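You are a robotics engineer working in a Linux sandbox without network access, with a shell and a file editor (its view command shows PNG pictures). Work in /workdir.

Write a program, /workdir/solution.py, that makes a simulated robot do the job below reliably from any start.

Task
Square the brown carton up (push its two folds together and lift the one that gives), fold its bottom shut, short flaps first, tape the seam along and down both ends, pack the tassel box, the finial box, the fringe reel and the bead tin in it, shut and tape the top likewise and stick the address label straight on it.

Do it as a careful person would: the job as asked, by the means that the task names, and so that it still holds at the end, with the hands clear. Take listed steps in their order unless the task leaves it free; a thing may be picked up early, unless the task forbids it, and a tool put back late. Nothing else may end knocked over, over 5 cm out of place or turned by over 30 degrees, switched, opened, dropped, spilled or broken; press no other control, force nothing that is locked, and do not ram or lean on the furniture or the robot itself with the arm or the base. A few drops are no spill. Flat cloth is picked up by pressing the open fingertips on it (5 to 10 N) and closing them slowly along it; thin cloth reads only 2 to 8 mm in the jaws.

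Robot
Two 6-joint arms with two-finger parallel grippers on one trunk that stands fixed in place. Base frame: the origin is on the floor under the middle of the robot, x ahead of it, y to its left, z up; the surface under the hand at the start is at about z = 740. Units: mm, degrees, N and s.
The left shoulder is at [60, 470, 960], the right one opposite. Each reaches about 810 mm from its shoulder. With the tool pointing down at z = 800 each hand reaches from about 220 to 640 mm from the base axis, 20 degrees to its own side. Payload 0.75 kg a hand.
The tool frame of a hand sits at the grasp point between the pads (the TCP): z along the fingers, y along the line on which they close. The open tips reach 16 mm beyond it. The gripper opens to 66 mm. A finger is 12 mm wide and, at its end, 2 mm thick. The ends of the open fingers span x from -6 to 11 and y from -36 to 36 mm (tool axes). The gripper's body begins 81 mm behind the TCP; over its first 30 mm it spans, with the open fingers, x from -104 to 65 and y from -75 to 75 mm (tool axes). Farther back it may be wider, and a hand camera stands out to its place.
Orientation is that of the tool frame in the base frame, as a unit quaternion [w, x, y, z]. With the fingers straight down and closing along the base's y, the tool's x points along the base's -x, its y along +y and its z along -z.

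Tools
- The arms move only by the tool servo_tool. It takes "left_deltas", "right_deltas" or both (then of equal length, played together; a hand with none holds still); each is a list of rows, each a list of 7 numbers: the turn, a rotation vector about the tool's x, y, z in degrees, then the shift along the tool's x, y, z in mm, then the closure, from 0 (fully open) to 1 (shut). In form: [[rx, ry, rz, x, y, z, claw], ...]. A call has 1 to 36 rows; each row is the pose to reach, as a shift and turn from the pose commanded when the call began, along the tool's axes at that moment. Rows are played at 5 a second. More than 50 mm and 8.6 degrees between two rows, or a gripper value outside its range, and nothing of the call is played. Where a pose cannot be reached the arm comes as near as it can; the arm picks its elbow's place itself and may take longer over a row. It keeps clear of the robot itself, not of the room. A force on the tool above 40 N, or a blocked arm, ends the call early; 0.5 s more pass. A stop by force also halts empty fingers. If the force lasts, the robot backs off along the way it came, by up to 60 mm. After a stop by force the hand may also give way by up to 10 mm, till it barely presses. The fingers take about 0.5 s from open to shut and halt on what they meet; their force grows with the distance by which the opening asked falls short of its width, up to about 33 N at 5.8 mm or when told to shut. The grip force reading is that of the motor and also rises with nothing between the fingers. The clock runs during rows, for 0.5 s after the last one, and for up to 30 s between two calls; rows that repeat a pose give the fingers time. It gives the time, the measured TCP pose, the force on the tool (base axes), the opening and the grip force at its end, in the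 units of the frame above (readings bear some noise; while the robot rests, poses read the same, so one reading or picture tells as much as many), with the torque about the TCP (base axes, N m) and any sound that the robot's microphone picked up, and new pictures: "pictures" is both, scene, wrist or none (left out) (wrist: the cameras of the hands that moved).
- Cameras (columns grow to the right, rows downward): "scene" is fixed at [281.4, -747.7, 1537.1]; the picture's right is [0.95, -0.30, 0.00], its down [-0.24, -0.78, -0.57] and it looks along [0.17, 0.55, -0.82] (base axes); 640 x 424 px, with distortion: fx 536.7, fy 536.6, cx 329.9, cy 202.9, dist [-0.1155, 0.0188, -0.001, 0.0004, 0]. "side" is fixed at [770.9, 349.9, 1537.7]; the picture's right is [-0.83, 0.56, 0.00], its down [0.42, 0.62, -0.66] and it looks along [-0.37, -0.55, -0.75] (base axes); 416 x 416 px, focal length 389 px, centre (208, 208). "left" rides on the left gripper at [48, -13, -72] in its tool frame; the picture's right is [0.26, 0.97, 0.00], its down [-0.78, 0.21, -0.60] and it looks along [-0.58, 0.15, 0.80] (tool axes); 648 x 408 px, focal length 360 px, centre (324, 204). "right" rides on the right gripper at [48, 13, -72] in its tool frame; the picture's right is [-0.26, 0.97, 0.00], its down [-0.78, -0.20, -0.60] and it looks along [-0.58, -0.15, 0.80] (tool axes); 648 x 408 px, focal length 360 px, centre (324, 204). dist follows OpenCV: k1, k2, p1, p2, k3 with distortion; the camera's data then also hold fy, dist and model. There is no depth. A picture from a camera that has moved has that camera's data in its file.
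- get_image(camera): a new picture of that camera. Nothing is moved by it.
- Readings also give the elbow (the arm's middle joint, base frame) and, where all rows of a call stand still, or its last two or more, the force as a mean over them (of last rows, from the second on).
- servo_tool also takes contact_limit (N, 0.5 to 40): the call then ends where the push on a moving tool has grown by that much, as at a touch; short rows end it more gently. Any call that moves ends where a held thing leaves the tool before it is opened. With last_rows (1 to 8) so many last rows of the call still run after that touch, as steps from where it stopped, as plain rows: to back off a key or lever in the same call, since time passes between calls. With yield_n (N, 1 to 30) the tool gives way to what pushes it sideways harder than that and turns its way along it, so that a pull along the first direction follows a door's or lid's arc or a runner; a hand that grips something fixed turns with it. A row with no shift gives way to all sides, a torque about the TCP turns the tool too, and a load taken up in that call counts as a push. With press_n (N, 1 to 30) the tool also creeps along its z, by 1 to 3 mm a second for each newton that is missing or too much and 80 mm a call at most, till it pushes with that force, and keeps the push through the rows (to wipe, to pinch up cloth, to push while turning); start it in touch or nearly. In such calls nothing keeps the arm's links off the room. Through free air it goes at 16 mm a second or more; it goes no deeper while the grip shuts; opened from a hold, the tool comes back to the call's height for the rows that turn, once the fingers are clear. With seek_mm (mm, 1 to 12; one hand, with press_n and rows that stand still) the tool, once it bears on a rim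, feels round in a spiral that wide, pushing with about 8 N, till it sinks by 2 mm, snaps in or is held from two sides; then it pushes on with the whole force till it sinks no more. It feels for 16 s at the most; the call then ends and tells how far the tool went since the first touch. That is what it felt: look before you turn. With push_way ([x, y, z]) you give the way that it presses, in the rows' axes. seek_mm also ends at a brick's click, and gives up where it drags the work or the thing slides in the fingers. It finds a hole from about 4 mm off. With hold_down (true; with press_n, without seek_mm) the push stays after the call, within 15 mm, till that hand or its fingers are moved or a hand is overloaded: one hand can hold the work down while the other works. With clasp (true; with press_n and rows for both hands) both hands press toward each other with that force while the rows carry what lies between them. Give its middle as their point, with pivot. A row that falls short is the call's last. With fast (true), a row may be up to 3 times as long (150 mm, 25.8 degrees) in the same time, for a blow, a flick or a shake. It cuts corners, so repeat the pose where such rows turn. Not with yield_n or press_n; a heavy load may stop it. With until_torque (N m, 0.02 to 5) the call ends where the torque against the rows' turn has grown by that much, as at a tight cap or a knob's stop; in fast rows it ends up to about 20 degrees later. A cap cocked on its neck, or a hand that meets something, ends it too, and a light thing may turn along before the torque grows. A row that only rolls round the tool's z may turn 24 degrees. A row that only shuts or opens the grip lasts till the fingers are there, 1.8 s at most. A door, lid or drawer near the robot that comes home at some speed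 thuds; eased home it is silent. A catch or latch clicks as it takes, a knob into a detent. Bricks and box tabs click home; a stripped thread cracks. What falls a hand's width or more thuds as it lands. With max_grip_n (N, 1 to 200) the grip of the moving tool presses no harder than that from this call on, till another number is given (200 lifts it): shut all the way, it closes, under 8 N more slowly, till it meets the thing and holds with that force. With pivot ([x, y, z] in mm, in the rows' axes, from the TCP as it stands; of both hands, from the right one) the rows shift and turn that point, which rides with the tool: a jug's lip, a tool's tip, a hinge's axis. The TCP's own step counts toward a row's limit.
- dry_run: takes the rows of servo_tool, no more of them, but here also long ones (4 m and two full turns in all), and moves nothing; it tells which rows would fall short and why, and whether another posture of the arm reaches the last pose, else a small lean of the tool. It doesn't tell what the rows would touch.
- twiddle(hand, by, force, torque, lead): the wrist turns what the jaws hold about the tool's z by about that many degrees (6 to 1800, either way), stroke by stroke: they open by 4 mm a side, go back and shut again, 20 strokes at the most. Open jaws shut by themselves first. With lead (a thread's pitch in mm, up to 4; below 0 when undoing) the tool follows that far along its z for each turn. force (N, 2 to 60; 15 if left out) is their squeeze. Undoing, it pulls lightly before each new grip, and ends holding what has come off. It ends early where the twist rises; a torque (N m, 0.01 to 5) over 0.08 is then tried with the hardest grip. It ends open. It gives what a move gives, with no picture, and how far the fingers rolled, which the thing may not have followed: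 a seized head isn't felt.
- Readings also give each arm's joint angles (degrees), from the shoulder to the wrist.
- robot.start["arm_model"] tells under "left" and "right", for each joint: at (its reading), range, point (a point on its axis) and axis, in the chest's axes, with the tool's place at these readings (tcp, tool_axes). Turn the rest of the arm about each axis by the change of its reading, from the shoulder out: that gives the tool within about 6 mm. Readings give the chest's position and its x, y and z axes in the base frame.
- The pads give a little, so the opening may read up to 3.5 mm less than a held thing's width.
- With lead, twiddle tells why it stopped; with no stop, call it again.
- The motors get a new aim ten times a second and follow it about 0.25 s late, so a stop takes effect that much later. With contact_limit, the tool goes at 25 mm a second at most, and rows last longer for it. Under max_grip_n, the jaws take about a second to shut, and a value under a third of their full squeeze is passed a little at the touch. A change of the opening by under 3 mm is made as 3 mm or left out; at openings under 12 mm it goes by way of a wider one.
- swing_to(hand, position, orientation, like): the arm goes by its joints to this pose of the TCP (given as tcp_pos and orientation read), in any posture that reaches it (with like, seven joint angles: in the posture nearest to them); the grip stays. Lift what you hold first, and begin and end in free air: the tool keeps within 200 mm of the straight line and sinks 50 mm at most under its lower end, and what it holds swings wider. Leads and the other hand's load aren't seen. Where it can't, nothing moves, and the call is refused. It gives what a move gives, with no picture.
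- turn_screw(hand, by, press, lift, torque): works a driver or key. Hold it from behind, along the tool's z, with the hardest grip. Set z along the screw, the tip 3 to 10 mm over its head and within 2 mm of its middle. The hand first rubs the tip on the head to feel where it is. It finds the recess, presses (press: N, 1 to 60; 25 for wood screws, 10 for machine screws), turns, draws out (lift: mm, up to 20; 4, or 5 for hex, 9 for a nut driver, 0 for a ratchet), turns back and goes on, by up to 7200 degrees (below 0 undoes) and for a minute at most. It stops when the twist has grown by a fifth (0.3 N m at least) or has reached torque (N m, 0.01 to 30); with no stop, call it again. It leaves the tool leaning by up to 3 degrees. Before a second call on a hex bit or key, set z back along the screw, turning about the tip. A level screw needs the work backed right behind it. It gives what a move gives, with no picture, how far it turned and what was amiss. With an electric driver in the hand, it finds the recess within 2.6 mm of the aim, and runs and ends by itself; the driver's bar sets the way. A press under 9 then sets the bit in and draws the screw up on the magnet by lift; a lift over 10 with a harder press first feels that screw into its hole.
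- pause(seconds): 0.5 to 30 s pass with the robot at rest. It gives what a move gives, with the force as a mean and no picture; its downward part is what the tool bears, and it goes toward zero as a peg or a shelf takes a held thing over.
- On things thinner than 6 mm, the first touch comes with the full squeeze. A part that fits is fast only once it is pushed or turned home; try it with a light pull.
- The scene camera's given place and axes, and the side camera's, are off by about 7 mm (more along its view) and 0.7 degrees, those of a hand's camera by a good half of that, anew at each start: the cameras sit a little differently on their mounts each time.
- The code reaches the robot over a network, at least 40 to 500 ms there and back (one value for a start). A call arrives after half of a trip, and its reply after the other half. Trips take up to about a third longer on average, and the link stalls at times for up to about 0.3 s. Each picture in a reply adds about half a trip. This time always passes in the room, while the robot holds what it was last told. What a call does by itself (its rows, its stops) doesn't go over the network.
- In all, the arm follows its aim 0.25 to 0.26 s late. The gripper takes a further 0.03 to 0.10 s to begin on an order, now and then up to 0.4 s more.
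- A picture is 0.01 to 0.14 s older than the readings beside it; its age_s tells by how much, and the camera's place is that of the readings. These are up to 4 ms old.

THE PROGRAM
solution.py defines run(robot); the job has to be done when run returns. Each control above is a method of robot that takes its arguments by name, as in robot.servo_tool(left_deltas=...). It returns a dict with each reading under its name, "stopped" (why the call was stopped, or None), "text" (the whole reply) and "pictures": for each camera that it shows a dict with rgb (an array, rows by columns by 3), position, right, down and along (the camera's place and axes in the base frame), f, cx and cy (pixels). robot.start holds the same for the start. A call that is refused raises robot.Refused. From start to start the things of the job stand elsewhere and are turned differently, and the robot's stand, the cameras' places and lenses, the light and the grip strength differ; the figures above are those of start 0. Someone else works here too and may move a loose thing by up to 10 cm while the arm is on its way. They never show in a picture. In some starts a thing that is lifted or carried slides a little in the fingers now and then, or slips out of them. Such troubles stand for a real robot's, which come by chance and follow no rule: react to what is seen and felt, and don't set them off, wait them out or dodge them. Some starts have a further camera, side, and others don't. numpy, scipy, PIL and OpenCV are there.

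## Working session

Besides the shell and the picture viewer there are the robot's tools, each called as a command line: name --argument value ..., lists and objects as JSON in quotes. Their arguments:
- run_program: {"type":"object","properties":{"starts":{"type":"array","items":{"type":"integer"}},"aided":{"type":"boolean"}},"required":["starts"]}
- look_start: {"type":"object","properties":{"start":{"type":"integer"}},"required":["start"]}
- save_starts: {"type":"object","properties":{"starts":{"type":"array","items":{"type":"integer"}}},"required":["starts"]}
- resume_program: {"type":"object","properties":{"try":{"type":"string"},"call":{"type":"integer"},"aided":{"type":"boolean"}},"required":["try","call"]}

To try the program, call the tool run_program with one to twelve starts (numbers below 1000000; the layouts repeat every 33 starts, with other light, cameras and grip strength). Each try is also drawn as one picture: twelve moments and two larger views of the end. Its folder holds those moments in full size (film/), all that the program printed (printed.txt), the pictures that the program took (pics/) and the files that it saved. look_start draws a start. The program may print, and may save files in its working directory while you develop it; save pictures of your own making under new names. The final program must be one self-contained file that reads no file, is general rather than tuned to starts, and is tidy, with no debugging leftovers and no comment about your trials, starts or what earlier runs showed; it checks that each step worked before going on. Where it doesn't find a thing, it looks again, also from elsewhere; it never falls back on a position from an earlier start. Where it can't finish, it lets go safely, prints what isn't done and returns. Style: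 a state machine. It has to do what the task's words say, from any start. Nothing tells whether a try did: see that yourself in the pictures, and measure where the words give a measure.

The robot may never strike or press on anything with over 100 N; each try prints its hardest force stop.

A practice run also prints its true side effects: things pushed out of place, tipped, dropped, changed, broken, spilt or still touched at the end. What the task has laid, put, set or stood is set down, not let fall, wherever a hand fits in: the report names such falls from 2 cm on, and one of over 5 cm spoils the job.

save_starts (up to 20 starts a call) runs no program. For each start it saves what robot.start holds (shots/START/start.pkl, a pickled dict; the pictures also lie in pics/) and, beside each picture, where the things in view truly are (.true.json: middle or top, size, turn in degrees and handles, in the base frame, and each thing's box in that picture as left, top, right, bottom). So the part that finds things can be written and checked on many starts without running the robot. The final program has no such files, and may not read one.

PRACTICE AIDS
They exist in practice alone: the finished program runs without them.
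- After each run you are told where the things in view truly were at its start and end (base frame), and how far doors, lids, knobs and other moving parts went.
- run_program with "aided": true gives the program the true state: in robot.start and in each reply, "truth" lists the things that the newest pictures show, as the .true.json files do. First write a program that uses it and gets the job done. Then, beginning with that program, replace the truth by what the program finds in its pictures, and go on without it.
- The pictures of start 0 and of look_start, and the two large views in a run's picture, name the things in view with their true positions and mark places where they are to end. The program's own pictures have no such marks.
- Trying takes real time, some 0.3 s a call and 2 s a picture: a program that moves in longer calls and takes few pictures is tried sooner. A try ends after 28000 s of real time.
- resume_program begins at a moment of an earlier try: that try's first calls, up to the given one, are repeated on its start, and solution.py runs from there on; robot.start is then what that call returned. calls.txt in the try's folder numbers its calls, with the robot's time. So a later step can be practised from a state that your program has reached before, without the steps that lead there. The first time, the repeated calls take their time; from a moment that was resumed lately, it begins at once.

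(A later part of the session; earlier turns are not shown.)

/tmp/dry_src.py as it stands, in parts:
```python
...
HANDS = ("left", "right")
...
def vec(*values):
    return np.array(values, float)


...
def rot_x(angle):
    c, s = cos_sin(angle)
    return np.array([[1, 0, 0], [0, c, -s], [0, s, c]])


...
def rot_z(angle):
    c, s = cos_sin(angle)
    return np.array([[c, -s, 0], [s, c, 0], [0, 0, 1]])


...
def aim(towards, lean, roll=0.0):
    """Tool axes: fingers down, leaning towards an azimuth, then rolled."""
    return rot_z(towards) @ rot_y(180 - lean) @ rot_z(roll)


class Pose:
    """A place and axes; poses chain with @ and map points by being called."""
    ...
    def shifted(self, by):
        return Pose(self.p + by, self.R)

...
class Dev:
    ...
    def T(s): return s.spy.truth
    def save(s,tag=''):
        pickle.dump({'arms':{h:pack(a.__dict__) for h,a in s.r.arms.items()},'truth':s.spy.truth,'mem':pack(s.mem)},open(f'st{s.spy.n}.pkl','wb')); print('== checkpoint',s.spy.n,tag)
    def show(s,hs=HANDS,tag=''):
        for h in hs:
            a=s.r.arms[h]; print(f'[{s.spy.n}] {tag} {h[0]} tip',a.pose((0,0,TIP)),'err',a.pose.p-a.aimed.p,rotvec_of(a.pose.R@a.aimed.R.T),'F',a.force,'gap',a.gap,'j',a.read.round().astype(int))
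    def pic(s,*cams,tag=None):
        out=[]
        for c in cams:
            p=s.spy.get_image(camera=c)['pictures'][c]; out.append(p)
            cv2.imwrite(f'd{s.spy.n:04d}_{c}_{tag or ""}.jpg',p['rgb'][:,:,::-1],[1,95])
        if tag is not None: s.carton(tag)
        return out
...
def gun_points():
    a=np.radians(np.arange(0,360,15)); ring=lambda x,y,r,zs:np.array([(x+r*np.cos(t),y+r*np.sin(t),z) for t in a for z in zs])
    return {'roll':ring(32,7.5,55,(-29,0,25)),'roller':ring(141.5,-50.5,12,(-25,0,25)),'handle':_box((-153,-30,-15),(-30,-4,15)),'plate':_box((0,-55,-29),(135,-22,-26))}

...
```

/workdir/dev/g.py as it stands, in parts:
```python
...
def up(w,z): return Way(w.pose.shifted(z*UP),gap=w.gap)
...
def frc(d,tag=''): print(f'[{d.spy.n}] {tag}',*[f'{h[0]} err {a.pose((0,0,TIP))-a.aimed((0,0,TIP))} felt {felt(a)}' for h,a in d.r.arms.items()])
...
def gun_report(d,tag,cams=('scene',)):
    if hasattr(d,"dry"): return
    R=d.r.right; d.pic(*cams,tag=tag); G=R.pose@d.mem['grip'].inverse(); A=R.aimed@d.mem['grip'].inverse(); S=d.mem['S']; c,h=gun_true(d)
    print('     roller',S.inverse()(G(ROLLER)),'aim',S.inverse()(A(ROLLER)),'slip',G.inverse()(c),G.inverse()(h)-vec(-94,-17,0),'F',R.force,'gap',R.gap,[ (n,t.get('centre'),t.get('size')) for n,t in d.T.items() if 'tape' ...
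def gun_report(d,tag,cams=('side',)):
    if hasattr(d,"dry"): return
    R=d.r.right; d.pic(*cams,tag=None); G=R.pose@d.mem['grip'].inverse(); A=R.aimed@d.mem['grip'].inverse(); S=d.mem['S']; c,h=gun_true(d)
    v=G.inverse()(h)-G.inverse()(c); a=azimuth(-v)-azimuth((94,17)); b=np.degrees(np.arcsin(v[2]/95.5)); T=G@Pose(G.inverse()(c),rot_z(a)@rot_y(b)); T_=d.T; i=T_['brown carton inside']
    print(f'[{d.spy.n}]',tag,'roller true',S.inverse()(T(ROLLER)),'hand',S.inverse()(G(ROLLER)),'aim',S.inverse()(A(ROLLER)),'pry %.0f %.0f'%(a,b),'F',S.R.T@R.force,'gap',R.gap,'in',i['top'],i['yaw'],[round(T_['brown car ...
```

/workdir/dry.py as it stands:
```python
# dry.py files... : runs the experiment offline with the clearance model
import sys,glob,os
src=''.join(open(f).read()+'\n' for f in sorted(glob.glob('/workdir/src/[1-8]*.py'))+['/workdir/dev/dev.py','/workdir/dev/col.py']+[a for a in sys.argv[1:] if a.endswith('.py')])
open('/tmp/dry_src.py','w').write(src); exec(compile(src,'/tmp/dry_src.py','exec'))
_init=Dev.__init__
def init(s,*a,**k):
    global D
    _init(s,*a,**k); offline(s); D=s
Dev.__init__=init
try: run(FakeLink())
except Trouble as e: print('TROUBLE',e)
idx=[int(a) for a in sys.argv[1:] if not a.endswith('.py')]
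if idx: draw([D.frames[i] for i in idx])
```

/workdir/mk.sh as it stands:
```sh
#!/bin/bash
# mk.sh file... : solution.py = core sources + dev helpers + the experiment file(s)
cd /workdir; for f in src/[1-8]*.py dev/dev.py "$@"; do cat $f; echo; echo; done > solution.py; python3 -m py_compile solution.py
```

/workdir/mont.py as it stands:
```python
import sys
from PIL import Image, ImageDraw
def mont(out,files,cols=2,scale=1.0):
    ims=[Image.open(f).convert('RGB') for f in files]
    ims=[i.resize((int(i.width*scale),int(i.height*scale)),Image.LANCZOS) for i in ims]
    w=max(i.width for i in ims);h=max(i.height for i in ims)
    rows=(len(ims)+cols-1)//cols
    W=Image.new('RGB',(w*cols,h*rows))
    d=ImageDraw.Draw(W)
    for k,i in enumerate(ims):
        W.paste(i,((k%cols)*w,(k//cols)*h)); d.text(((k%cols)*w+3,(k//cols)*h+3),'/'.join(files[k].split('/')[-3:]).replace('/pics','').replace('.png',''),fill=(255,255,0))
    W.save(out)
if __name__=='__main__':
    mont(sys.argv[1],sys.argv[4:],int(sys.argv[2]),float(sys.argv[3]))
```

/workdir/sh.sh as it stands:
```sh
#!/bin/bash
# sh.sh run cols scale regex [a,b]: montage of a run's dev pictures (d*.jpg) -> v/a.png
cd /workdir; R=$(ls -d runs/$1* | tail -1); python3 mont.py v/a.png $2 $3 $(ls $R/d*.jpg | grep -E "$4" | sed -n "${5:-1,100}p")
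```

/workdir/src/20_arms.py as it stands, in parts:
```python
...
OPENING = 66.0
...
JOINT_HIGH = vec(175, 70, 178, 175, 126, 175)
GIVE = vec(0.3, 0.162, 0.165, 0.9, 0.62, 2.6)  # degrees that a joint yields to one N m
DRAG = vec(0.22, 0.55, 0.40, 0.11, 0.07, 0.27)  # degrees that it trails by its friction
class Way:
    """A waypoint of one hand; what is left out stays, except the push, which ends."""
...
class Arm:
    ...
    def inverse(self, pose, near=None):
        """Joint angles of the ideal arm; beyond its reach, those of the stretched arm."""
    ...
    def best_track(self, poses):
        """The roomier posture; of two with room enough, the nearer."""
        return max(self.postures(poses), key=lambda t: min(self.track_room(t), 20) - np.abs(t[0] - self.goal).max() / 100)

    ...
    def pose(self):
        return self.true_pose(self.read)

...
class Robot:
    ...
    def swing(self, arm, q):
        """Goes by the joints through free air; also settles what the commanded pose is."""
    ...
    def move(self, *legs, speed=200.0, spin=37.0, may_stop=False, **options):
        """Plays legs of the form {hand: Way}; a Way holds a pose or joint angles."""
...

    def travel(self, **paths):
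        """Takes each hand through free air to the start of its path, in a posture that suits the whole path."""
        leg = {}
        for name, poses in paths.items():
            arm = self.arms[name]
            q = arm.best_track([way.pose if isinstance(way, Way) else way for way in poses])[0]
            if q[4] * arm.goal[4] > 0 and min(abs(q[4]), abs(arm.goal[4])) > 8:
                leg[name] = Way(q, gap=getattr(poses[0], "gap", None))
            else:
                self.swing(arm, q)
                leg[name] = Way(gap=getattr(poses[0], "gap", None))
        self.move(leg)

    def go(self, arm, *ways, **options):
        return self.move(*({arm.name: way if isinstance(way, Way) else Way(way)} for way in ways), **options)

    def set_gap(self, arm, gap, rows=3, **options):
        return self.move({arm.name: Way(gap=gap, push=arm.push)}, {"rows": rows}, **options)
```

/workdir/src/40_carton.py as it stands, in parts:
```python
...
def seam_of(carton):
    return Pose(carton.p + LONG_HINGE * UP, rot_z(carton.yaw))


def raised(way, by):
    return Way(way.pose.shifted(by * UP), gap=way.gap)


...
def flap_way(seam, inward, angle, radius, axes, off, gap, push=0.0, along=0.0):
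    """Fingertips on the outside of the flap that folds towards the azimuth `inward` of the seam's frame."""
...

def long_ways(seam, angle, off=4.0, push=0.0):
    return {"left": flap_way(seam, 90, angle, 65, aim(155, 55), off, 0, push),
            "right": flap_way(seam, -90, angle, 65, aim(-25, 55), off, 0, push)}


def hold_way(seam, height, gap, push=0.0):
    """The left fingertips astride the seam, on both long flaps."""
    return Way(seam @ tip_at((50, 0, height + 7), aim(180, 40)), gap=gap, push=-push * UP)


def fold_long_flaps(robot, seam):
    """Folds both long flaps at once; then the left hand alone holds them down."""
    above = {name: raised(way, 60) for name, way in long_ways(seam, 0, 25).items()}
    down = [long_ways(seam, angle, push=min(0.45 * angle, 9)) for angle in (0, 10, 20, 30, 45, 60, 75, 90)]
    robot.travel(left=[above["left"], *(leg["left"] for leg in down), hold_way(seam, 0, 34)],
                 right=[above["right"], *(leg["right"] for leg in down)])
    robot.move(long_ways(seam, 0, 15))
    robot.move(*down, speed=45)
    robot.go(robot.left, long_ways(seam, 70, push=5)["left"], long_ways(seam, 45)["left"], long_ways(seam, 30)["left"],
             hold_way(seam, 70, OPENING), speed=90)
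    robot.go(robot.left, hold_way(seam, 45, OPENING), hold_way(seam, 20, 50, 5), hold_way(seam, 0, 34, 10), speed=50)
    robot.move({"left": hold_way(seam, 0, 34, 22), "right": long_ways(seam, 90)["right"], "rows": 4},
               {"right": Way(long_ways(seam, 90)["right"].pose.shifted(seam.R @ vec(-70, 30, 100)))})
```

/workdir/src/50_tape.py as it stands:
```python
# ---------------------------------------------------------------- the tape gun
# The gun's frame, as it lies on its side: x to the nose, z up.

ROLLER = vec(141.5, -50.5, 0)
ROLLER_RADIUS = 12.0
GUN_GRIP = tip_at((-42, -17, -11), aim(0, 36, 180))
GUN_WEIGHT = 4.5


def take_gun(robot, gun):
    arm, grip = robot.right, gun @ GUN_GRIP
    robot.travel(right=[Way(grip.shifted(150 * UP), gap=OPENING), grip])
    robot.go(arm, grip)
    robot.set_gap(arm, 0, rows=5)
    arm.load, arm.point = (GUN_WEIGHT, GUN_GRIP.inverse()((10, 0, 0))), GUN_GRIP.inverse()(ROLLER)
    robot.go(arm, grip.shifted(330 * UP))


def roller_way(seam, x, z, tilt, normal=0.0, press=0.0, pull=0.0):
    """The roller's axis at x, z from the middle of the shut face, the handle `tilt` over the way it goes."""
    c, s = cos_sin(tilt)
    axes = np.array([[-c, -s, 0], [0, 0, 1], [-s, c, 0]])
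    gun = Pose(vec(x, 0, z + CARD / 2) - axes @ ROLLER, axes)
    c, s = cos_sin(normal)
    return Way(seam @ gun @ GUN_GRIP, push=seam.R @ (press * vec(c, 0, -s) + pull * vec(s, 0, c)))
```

View /workdir/v/a.png

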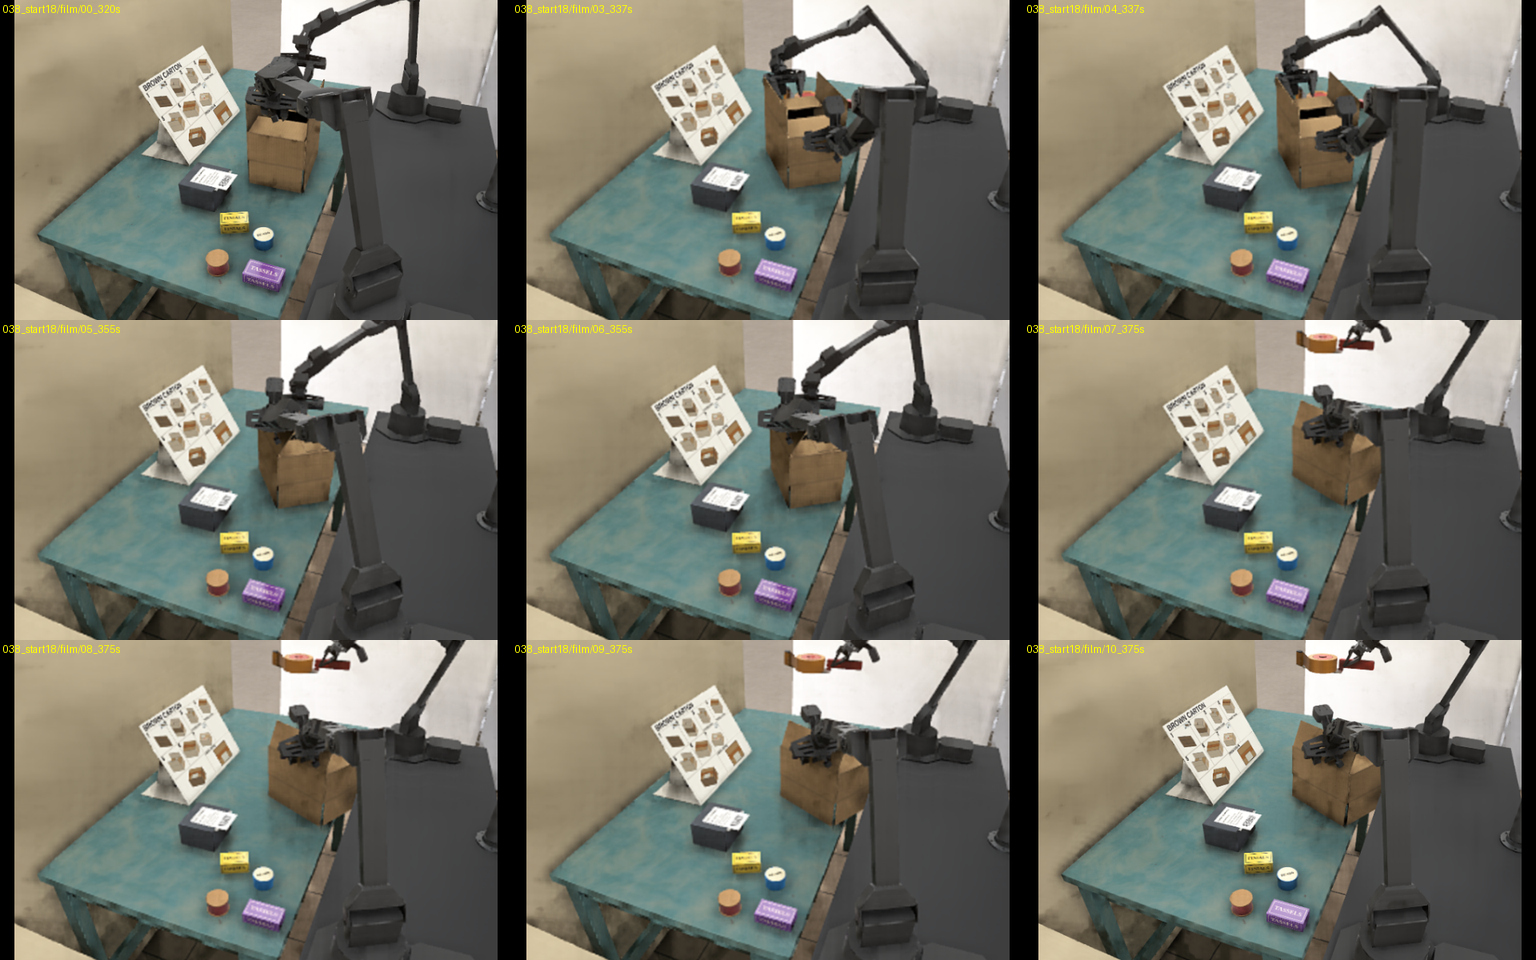

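```bash
cd /workdir
python3 - <<'EOF'
s=open('src/20_arms.py').read()
a=s.index('    def travel(self'); b=s.index('    def go(self')
s=s[:a]+'''    def travel(self, **paths):
        """Takes each hand through free air to the start of its path, in a posture that suits the whole path."""
        ways = {name: [way if isinstance(way, Way) else Way(way) for way in path] for name, path in paths.items()}
        self.reach({name: Way(self.arms[name].best_track([way.pose for way in path])[0], path[0].gap)
                    for name, path in ways.items()})

    def reach(self, leg):
        """Goes to joint angles; the servo cannot pass a straight wrist, so that bit is swung."""
        before, beyond = {}, {}
        for name, way in leg.items():
            start, end = self.arms[name].goal, way.pose
            if start[4] * end[4] < 0 or min(abs(start[4]), abs(end[4])) < STRAIGHT - 1:
                span = end[4] - start[4] or 1e-3
                first, last = np.clip(sorted((bend - start[4]) / span for bend in (-STRAIGHT, STRAIGHT)), 0, 1)
                beyond[name] = start + last * (end - start)
                before[name] = Way(start + first * (end - start), way.gap)
        if beyond:
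            self.move({**leg, **before})
            for name, q in beyond.items():
                self.swing(self.arms[name], q)
        self.move({name: leg[name] for name in beyond or leg})

'''+s[b:]
s=s.replace("GIVE = vec(","STRAIGHT = 10.0  # degrees of wrist bend, under which its two rolls cannot be told apart\nGIVE = vec(")
open('src/20_arms.py','w').write(s)
s=open('src/40_carton.py').read()
a=s.index('def long_ways'); b=s.index('def hold_way')
s=s[:a]+'''def long_way(seam, name, angle, radius=66, push=0.0, off=4.0):
    """The left hand folds the long flap on the far side, the right hand the near one."""
    inward, towards = (90, 155) if name == "left" else (-90, -25)
    return flap_way(seam, inward, angle, radius, aim(towards, 55), off, 0, push)


'''+s[b:]
a=s.index('def fold_long_flaps')
s=s[:a]+'''def fold_long_flaps(robot, seam, say=lambda t: None):
    """Starts each long flap while the other hand backs the carton up, low on its flap; then folds both flat."""
    def both(left, right):
        return {"left": long_way(seam, "left", *left), "right": long_way(seam, "right", *right)}

    above = {name: raised(long_way(seam, name, 0, off=25), 60) for name in HANDS}
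    first = [both((0, 36, 0), (0, 66, 0)), both((4, 36, 5), (10, 66, 5)), both((8, 36, 9), (20, 66, 9)),
             both((8, 36, 8), (35, 66, 9)), both((6, 36, 6), (50, 66, 9)), both((4, 36, 3), (60, 66, 9))]
    second = [both((0, 66, 0), (45, 36, 5)), both((10, 66, 5), (45, 36, 8)), both((20, 66, 9), (45, 36, 12)),
              both((35, 66, 9), (45, 36, 11)), both((50, 66, 9), (50, 45, 10))]
    flat = [both((angle, 66, 9), (angle, 66, 9)) for angle in (62, 76, 90)]
    robot.travel(left=[above["left"], *(leg["left"] for leg in first + flat), hold_way(seam, 0, 34)],
                 right=[above["right"], *(leg["right"] for leg in first + flat)])
    robot.move(both((0, 36, 0, 15), (0, 66, 0, 15)))
    robot.move(*first, speed=45); say('first')
    robot.move(*second, speed=45); say('second')
    robot.move(*flat, speed=45); say('flat')
    robot.go(robot.left, *(long_way(seam, "left", angle, push=push) for angle, push in ((70, 5), (45, 0), (30, 0))),
             hold_way(seam, 70, OPENING), speed=90)
    robot.go(robot.left, hold_way(seam, 45, OPENING), hold_way(seam, 20, 50, 5), hold_way(seam, 0, 34, 10), speed=50)
    right = long_way(seam, "right", 90)
    robot.move({"left": hold_way(seam, 0, 34, 22), "right": right, "rows": 4},
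               {"right": Way(right.pose.shifted(seam.R @ vec(-70, 30, 100)))})
'''
open('src/40_carton.py','w').write(s)
EOF
cat > dev/e3.py <<'EOF'
def setK(d,K,**fl): d.mem.update(K=K,th=90,held=0,fl=fl)
def up_(C,az,z=876): return Pose((*C,z),rot_z(az)@rot_x(180))
def trueK(d,K):
    if hasattr(d,'dry'): return K
    i=d.T['brown carton inside']; return up_(i['top'][:2],i['yaw']+180)
def run(robot):
    d=Dev(robot,state=(38,164)); r=d.r; L,R=r.left,r.right
    K2=up_((389,-111),129)
    S=d.mem['S']=seam_of(K2); setK(d,K2,lb=88,rb=88); d.mem['held']=1
    fold_long_flaps(r,S,lambda t:(d.pic('side',tag=t),frc(d))); d.pic('side',tag='held'); d.save(); K2=trueK(d,K2); S=d.mem['S']=seam_of(K2); setK(d,K2,lb=90,rb=90,fb=90,bb=90)
    take_gun(r,Pose((459,-533,769),rot_z(5))); d.mem['grip']=GUN_GRIP; d.show(['right'])
    if hasattr(d,'dry'): R.carry={k:GUN_GRIP.inverse()(v) for k,v in gun_points().items()}
    w=lambda *a:roller_way(S,*a)
    path=[w(-175,60,95),w(-160,-55,95),w(-136,0,95),w(0,12,70),w(110,12,45),w(136,-70,38)]
    r.travel(right=path); r.go(R,path[1]); gun_report(d,'ready',('side','right')); d.save()
EOF
python3 dry.py dev/g.py dev/e3.py | cut -c1-200; ./mk.sh dev/g.py dev/e3.py
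```

```text
~165 rows 24 room {'l': 58, 'l5': 10, 'r': 10, 'r5': 71} 
~166 rows 4 room {'l': 62, 'l5': 0} 
~167 rows 7 room {'l': 39, 'l5': 15} 
~168 rows 3 room {'l': 36, 'l5': 35, 'r': 57, 'r5': 65} 
~169 rows 12 room {'l': 36, 'l5': 34, 'r': 58, 'r5': 62} 
[169]  l err [0. 0. 0.] felt [-2.3 -1.9 -0.2] r err [0. 0. 0.] felt [ 3.5  2.8 -7.8]
~170 rows 12 room {'l': 37, 'l5': 31, 'r': 59, 'r5': 61} 
[170]  l err [0. 0. 0.] felt [-4.5 -3.6 -6.9] r err [0. 0. 0.] felt [ 5.   4.  -7.7]
~171 rows 7 room {'l': 35, 'l5': 25, 'r': 53, 'r5': 60} 
[171]  l err [0. 0. 0.] felt [-0. -0. -9.] r err [0. 0. 0.] felt [ 0.  0. -9.]
~172 rows 10 room {'l': 36, 'l5': 26} 
~173 rows 8 room {'l': 41, 'l5': 34} 
~174 rows 8 room {'l': 41, 'l5': 34, 'r': 49, 'r5': 60} 
~175 rows 20 room {'r': 52, 'r5': 10} 
~176 rows 5 room {'r': 46, 'r5': 2} 
~177 rows 4 room {'r': 35, 'r5': 14} 
~178 rows 4 room {'r': 13, 'r5': 17} 
~179 rows 6 room {'r': 13, 'r5': 25} 
~180 rows 9 room {'r': 13, 'r5': 17} 
   j [ -22  -22  112 -162  -60  -32]
~181 rows 14 room {'r': 19, 'r5': 10} 
~182 rows 6 room {'r': 79, 'r5': 0} 
~183 rows 12 room {'r': 72, 'r5': 13} 
~184 rows 3 room {'r': 71, 'r5': 30} 
```

resume_program --try "038_start18" --call 164 --aided true

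```text
start 18: the program crashed; ended at 386 s after 22 calls; force stops 0; side effects: order back bottom is still touched; order front bottom is still touched; order gun is still touched; picture: runs/039_start18/film.png
truly, at the start (base frame, mm): brown carton middle [435.0, -115.0, 742.0], turned -90.0 degrees; tassel box middle [305.0, 103.0, 755.0], turned 164.0 degrees; brown carton inside top [390.0, -115.0, 828.0], turned -90.0 degrees; finial box middle [437.0, 223.0, 757.0], turned -154.0 degrees; fringe reel middle [431.0, 52.0, 759.0], turned 13.0 degrees; bead tin middle [343.0, 252.0, 757.0], turned -142.0 degrees; address label middle [540.0, 130.0, 815.0], turned -90.0 degrees; brown carton front bottom flap middle [341.0, -115.0, 742.0], turned to 0.0 degrees (shut 90.0, open 0.0); brown carton left wall middle [435.0, -80.0, 749.0], turned to 2.0 degrees (shut 90.0, open 0.0); brown carton left bottom flap middle [345.0, -80.0, 749.0], turned to 0.0 degrees (shut 90.0, open 0.0); brown carton back wall middle [435.0, -285.0, 752.0], turned to 178.0 degrees (shut 90.0, open 0.0); brown carton back bottom flap middle [341.0, -285.0, 752.0], turned to 0.0 degrees (shut 90.0, open 0.0); brown carton left top flap middle [525.0, -80.0, 749.0], turned to 0.0 degrees (shut 90.0, open 0.0); brown carton front top flap middle [529.0, -115.0, 742.0], turned to 0.0 degrees (shut 90.0, open 0.0); brown carton back top flap middle [529.0, -285.0, 752.0], turned to 0.0 degrees (shut 90.0, open 0.0); label feeder middle [566.0, 130.0, 777.0], turned -90.0 degrees
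truly, at the end (base frame, mm): brown carton middle [334.0, -169.0, 876.0], turned -49.0 degrees; tassel box middle [300.0, 361.0, 755.0], turned -180.0 degrees; brown carton inside top [399.0, -112.0, 921.0], turned -49.0 degrees; finial box middle [437.0, 223.0, 757.0], turned -154.0 degrees; fringe reel middle [416.0, 369.0, 759.0], turned 60.0 degrees; bead tin middle [343.0, 252.0, 757.0], turned -142.0 degrees; address label middle [540.0, 130.0, 815.0], turned -90.0 degrees; brown carton left bottom flap middle [348.0, -56.0, 923.0], turned to 90.0 degrees (shut 90.0, open 0.0); red tape gun middle [592.0, -541.0, 1327.0], turned -53.0 degrees; brown carton front bottom flap middle [366.0, -141.0, 927.0], turned to 90.3 degrees (shut 90.0, open 0.0); brown carton left wall middle [321.0, -22.0, 876.0], turned to 88.2 degrees (shut 90.0, open 0.0); brown carton back bottom flap middle [435.0, -87.0, 927.0], turned to 90.3 degrees (shut 90.0, open 0.0); brown carton back wall middle [468.0, -59.0, 876.0], turned to 91.8 degrees (shut 90.0, open 0.0); brown carton right bottom flap middle [453.0, -173.0, 923.0], turned to 90.1 degrees (shut 90.0, open 0.0); brown carton left top flap middle [321.0, -22.0, 786.0], turned to -0.0 degrees (shut 90.0, open 0.0); brown carton back top flap middle [466.0, -60.0, 783.0], turned to 2.8 degrees (shut 90.0, open 0.0)
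truly, parts that move: brown carton front bottom flap turns from 90 (shut) to 0 (open) degrees: 0 at the start, -1.4 to 90.3 on the way, 90.3 at the end; brown carton left wall turns from 90 (shut) to 0 (open) degrees: 2 at the start, 2 to 89.8 on the way, 88.2 at the end; brown carton left bottom flap turns from 90 (shut) to 0 (open) degrees: 0 at the start, 0 to 90 on the way, 90 at the end; brown carton back wall turns from 90 (shut) to 0 (open) degrees: 178 at the start, 90.2 to 178 on the way, 91.8 at the end; brown carton back bottom flap turns from 90 (shut) to 0 (open) degrees: 0 at the start, -1.4 to 90.3 on the way, 90.3 at the end; brown carton left top flap turns from 90 (shut) to 0 (open) degrees: 0 at the start, 0 to 0 on the way, -0 at the end; brown carton front top flap turns from 90 (shut) to 0 (open) degrees: 0 at the start, -1.4 to 4.2 on the way, 1.4 at the end; brown carton back top flap turns from 90 (shut) to 0 (open) degrees: 0 at the start, 0 to 3.8 on the way, 2.8 at the end
0.3 -2.7] felt [ 0.  -0.8 -4.7]
[172] second F [333.0, -170.0, 876.0] -49.0 90 in [398.0, -113.0, 921.0] -49.0 bb=34 bt=1 bw=92 fb=49 ft=2 lb=89 lw=88 rb=88 rw=88
[172]  l err [24.1 16.5  0.7] felt [  3.  -34.7 -28.2] r err [-0.7 -1.2 -4. ] felt [ 4.5  3.4 -4.8]
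[174] flat F [331.0, -171.0, 876.0] -49.0 90 in [397.0, -114.0, 921.0] -49.0 bb=90 bt=0 bw=92 fb=90 ft=3 lb=90 lw=88 rb=90 rw=88
[174]  l err [-0.6 -1.8  3.3] felt [ 1.3 -1.5 -9.4] r err [1.4 0.1 2.5] felt [-1.6 -1.1 -8.5]
[178] held F [334.0, -169.0, 876.0] -49.0 90 in [399.0, -112.0, 921.0] -49.0 bb=90 bw=92 fb=90 ft=1 lb=90 lt=-0 lw=88 rb=90 rw=88
== checkpoint 178 
[184]  r tip [ 418.2 -554.5 1084.8] err [-0.4 -0.9 -3.2] [ 0.2  0.2 -0.1] F [  1.8   0.3 -10.7] gap 21.8 j [ -23  -22  112 -162  -60  -32]
Traceback (most recent call last):
  File "solution.py", line 285, in swing
    reply = self.link.swing_to(hand=arm.name, position=pose.p.tolist(), orientation=to_quaternion(pose.R),
  File "solution.py", line 530, in f
    s.n+=1; r=getattr(s.r,k)(**kw); s.see(r); s.last=r
              ~~~~~~~~~~~~~~^^^^^^
Refused: it found no way there; nothing moved

During handling of the above exception, another exception occurred:

Traceback (most recent call last):
  File "solution.py", line 635, in run
    r.travel(right=path); r.go(R,path[1]); gun_report(d,'ready',('side','right')); d.save()
    ~~~~~~~~^^^^^^^^^^^^
  File "solution.py", line 371, in travel
    self.reach({name: Way(self.arms[name].best_track([way.pose for way in path])[0], path[0].gap)
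    ~~~~~~~~~~^^^^^^^^^^^^^^^^^^^^^^^^^^^^^^^^^^^^^^^^^^^^^^^^^^^^^^^^^^^^^^^^^^^^^^^^^^^^^^^^^^^
  File "solution.py", line 387, in reach
    self.swing(self.arms[name], q)
    ~~~~~~~~~~^^^^^^^^^^^^^^^^^^^^
  File "solution.py", line 288, in swing
    raise Trouble(f"the {arm.name} arm cannot swing: {why}")
<run_path>.Trouble: the right arm cannot swing: it found no way there; nothing moved
```

```bash
cd /workdir; ./sh.sh 039 3 0.85 .
```

```text
(no output)
```

View /workdir/v/a.png

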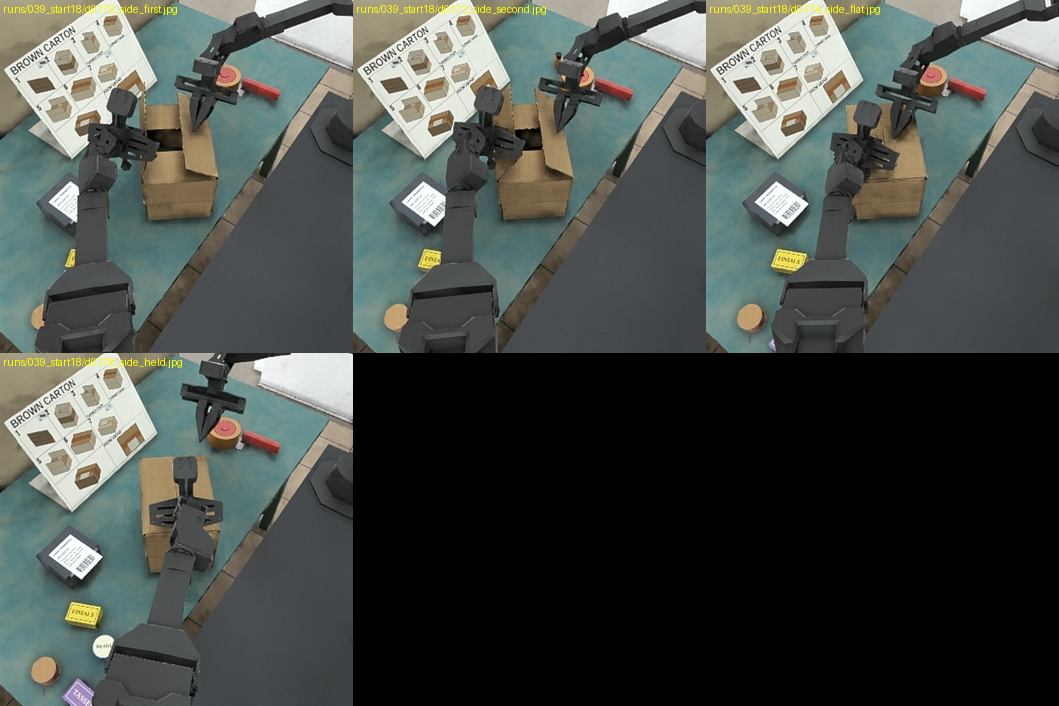

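```bash
cd /workdir; ls; ls src dev lib; wc -l src/* dev/*
```

```text
__pycache__
dev
dry.py
lib
mk.sh
mont.py
pics
runs
sh.sh
shots
solution.py
src
start0
truth.py
v
zoom.py
dev:
cal.json
col.py
dev.py
e1.py
e2.py
e3.py
g.py

lib:
__pycache__
cal0.py
cam.py
ex.py
kin.py

src:
10_geometry.py
20_arms.py
40_carton.py
50_tape.py
  115 src/10_geometry.py
  277 src/20_arms.py
   93 src/40_carton.py
   25 src/50_tape.py
    0 dev/cal.json
   94 dev/col.py
   61 dev/dev.py
   18 dev/e1.py
   20 dev/e2.py
   15 dev/e3.py
   37 dev/g.py
  755 total
```

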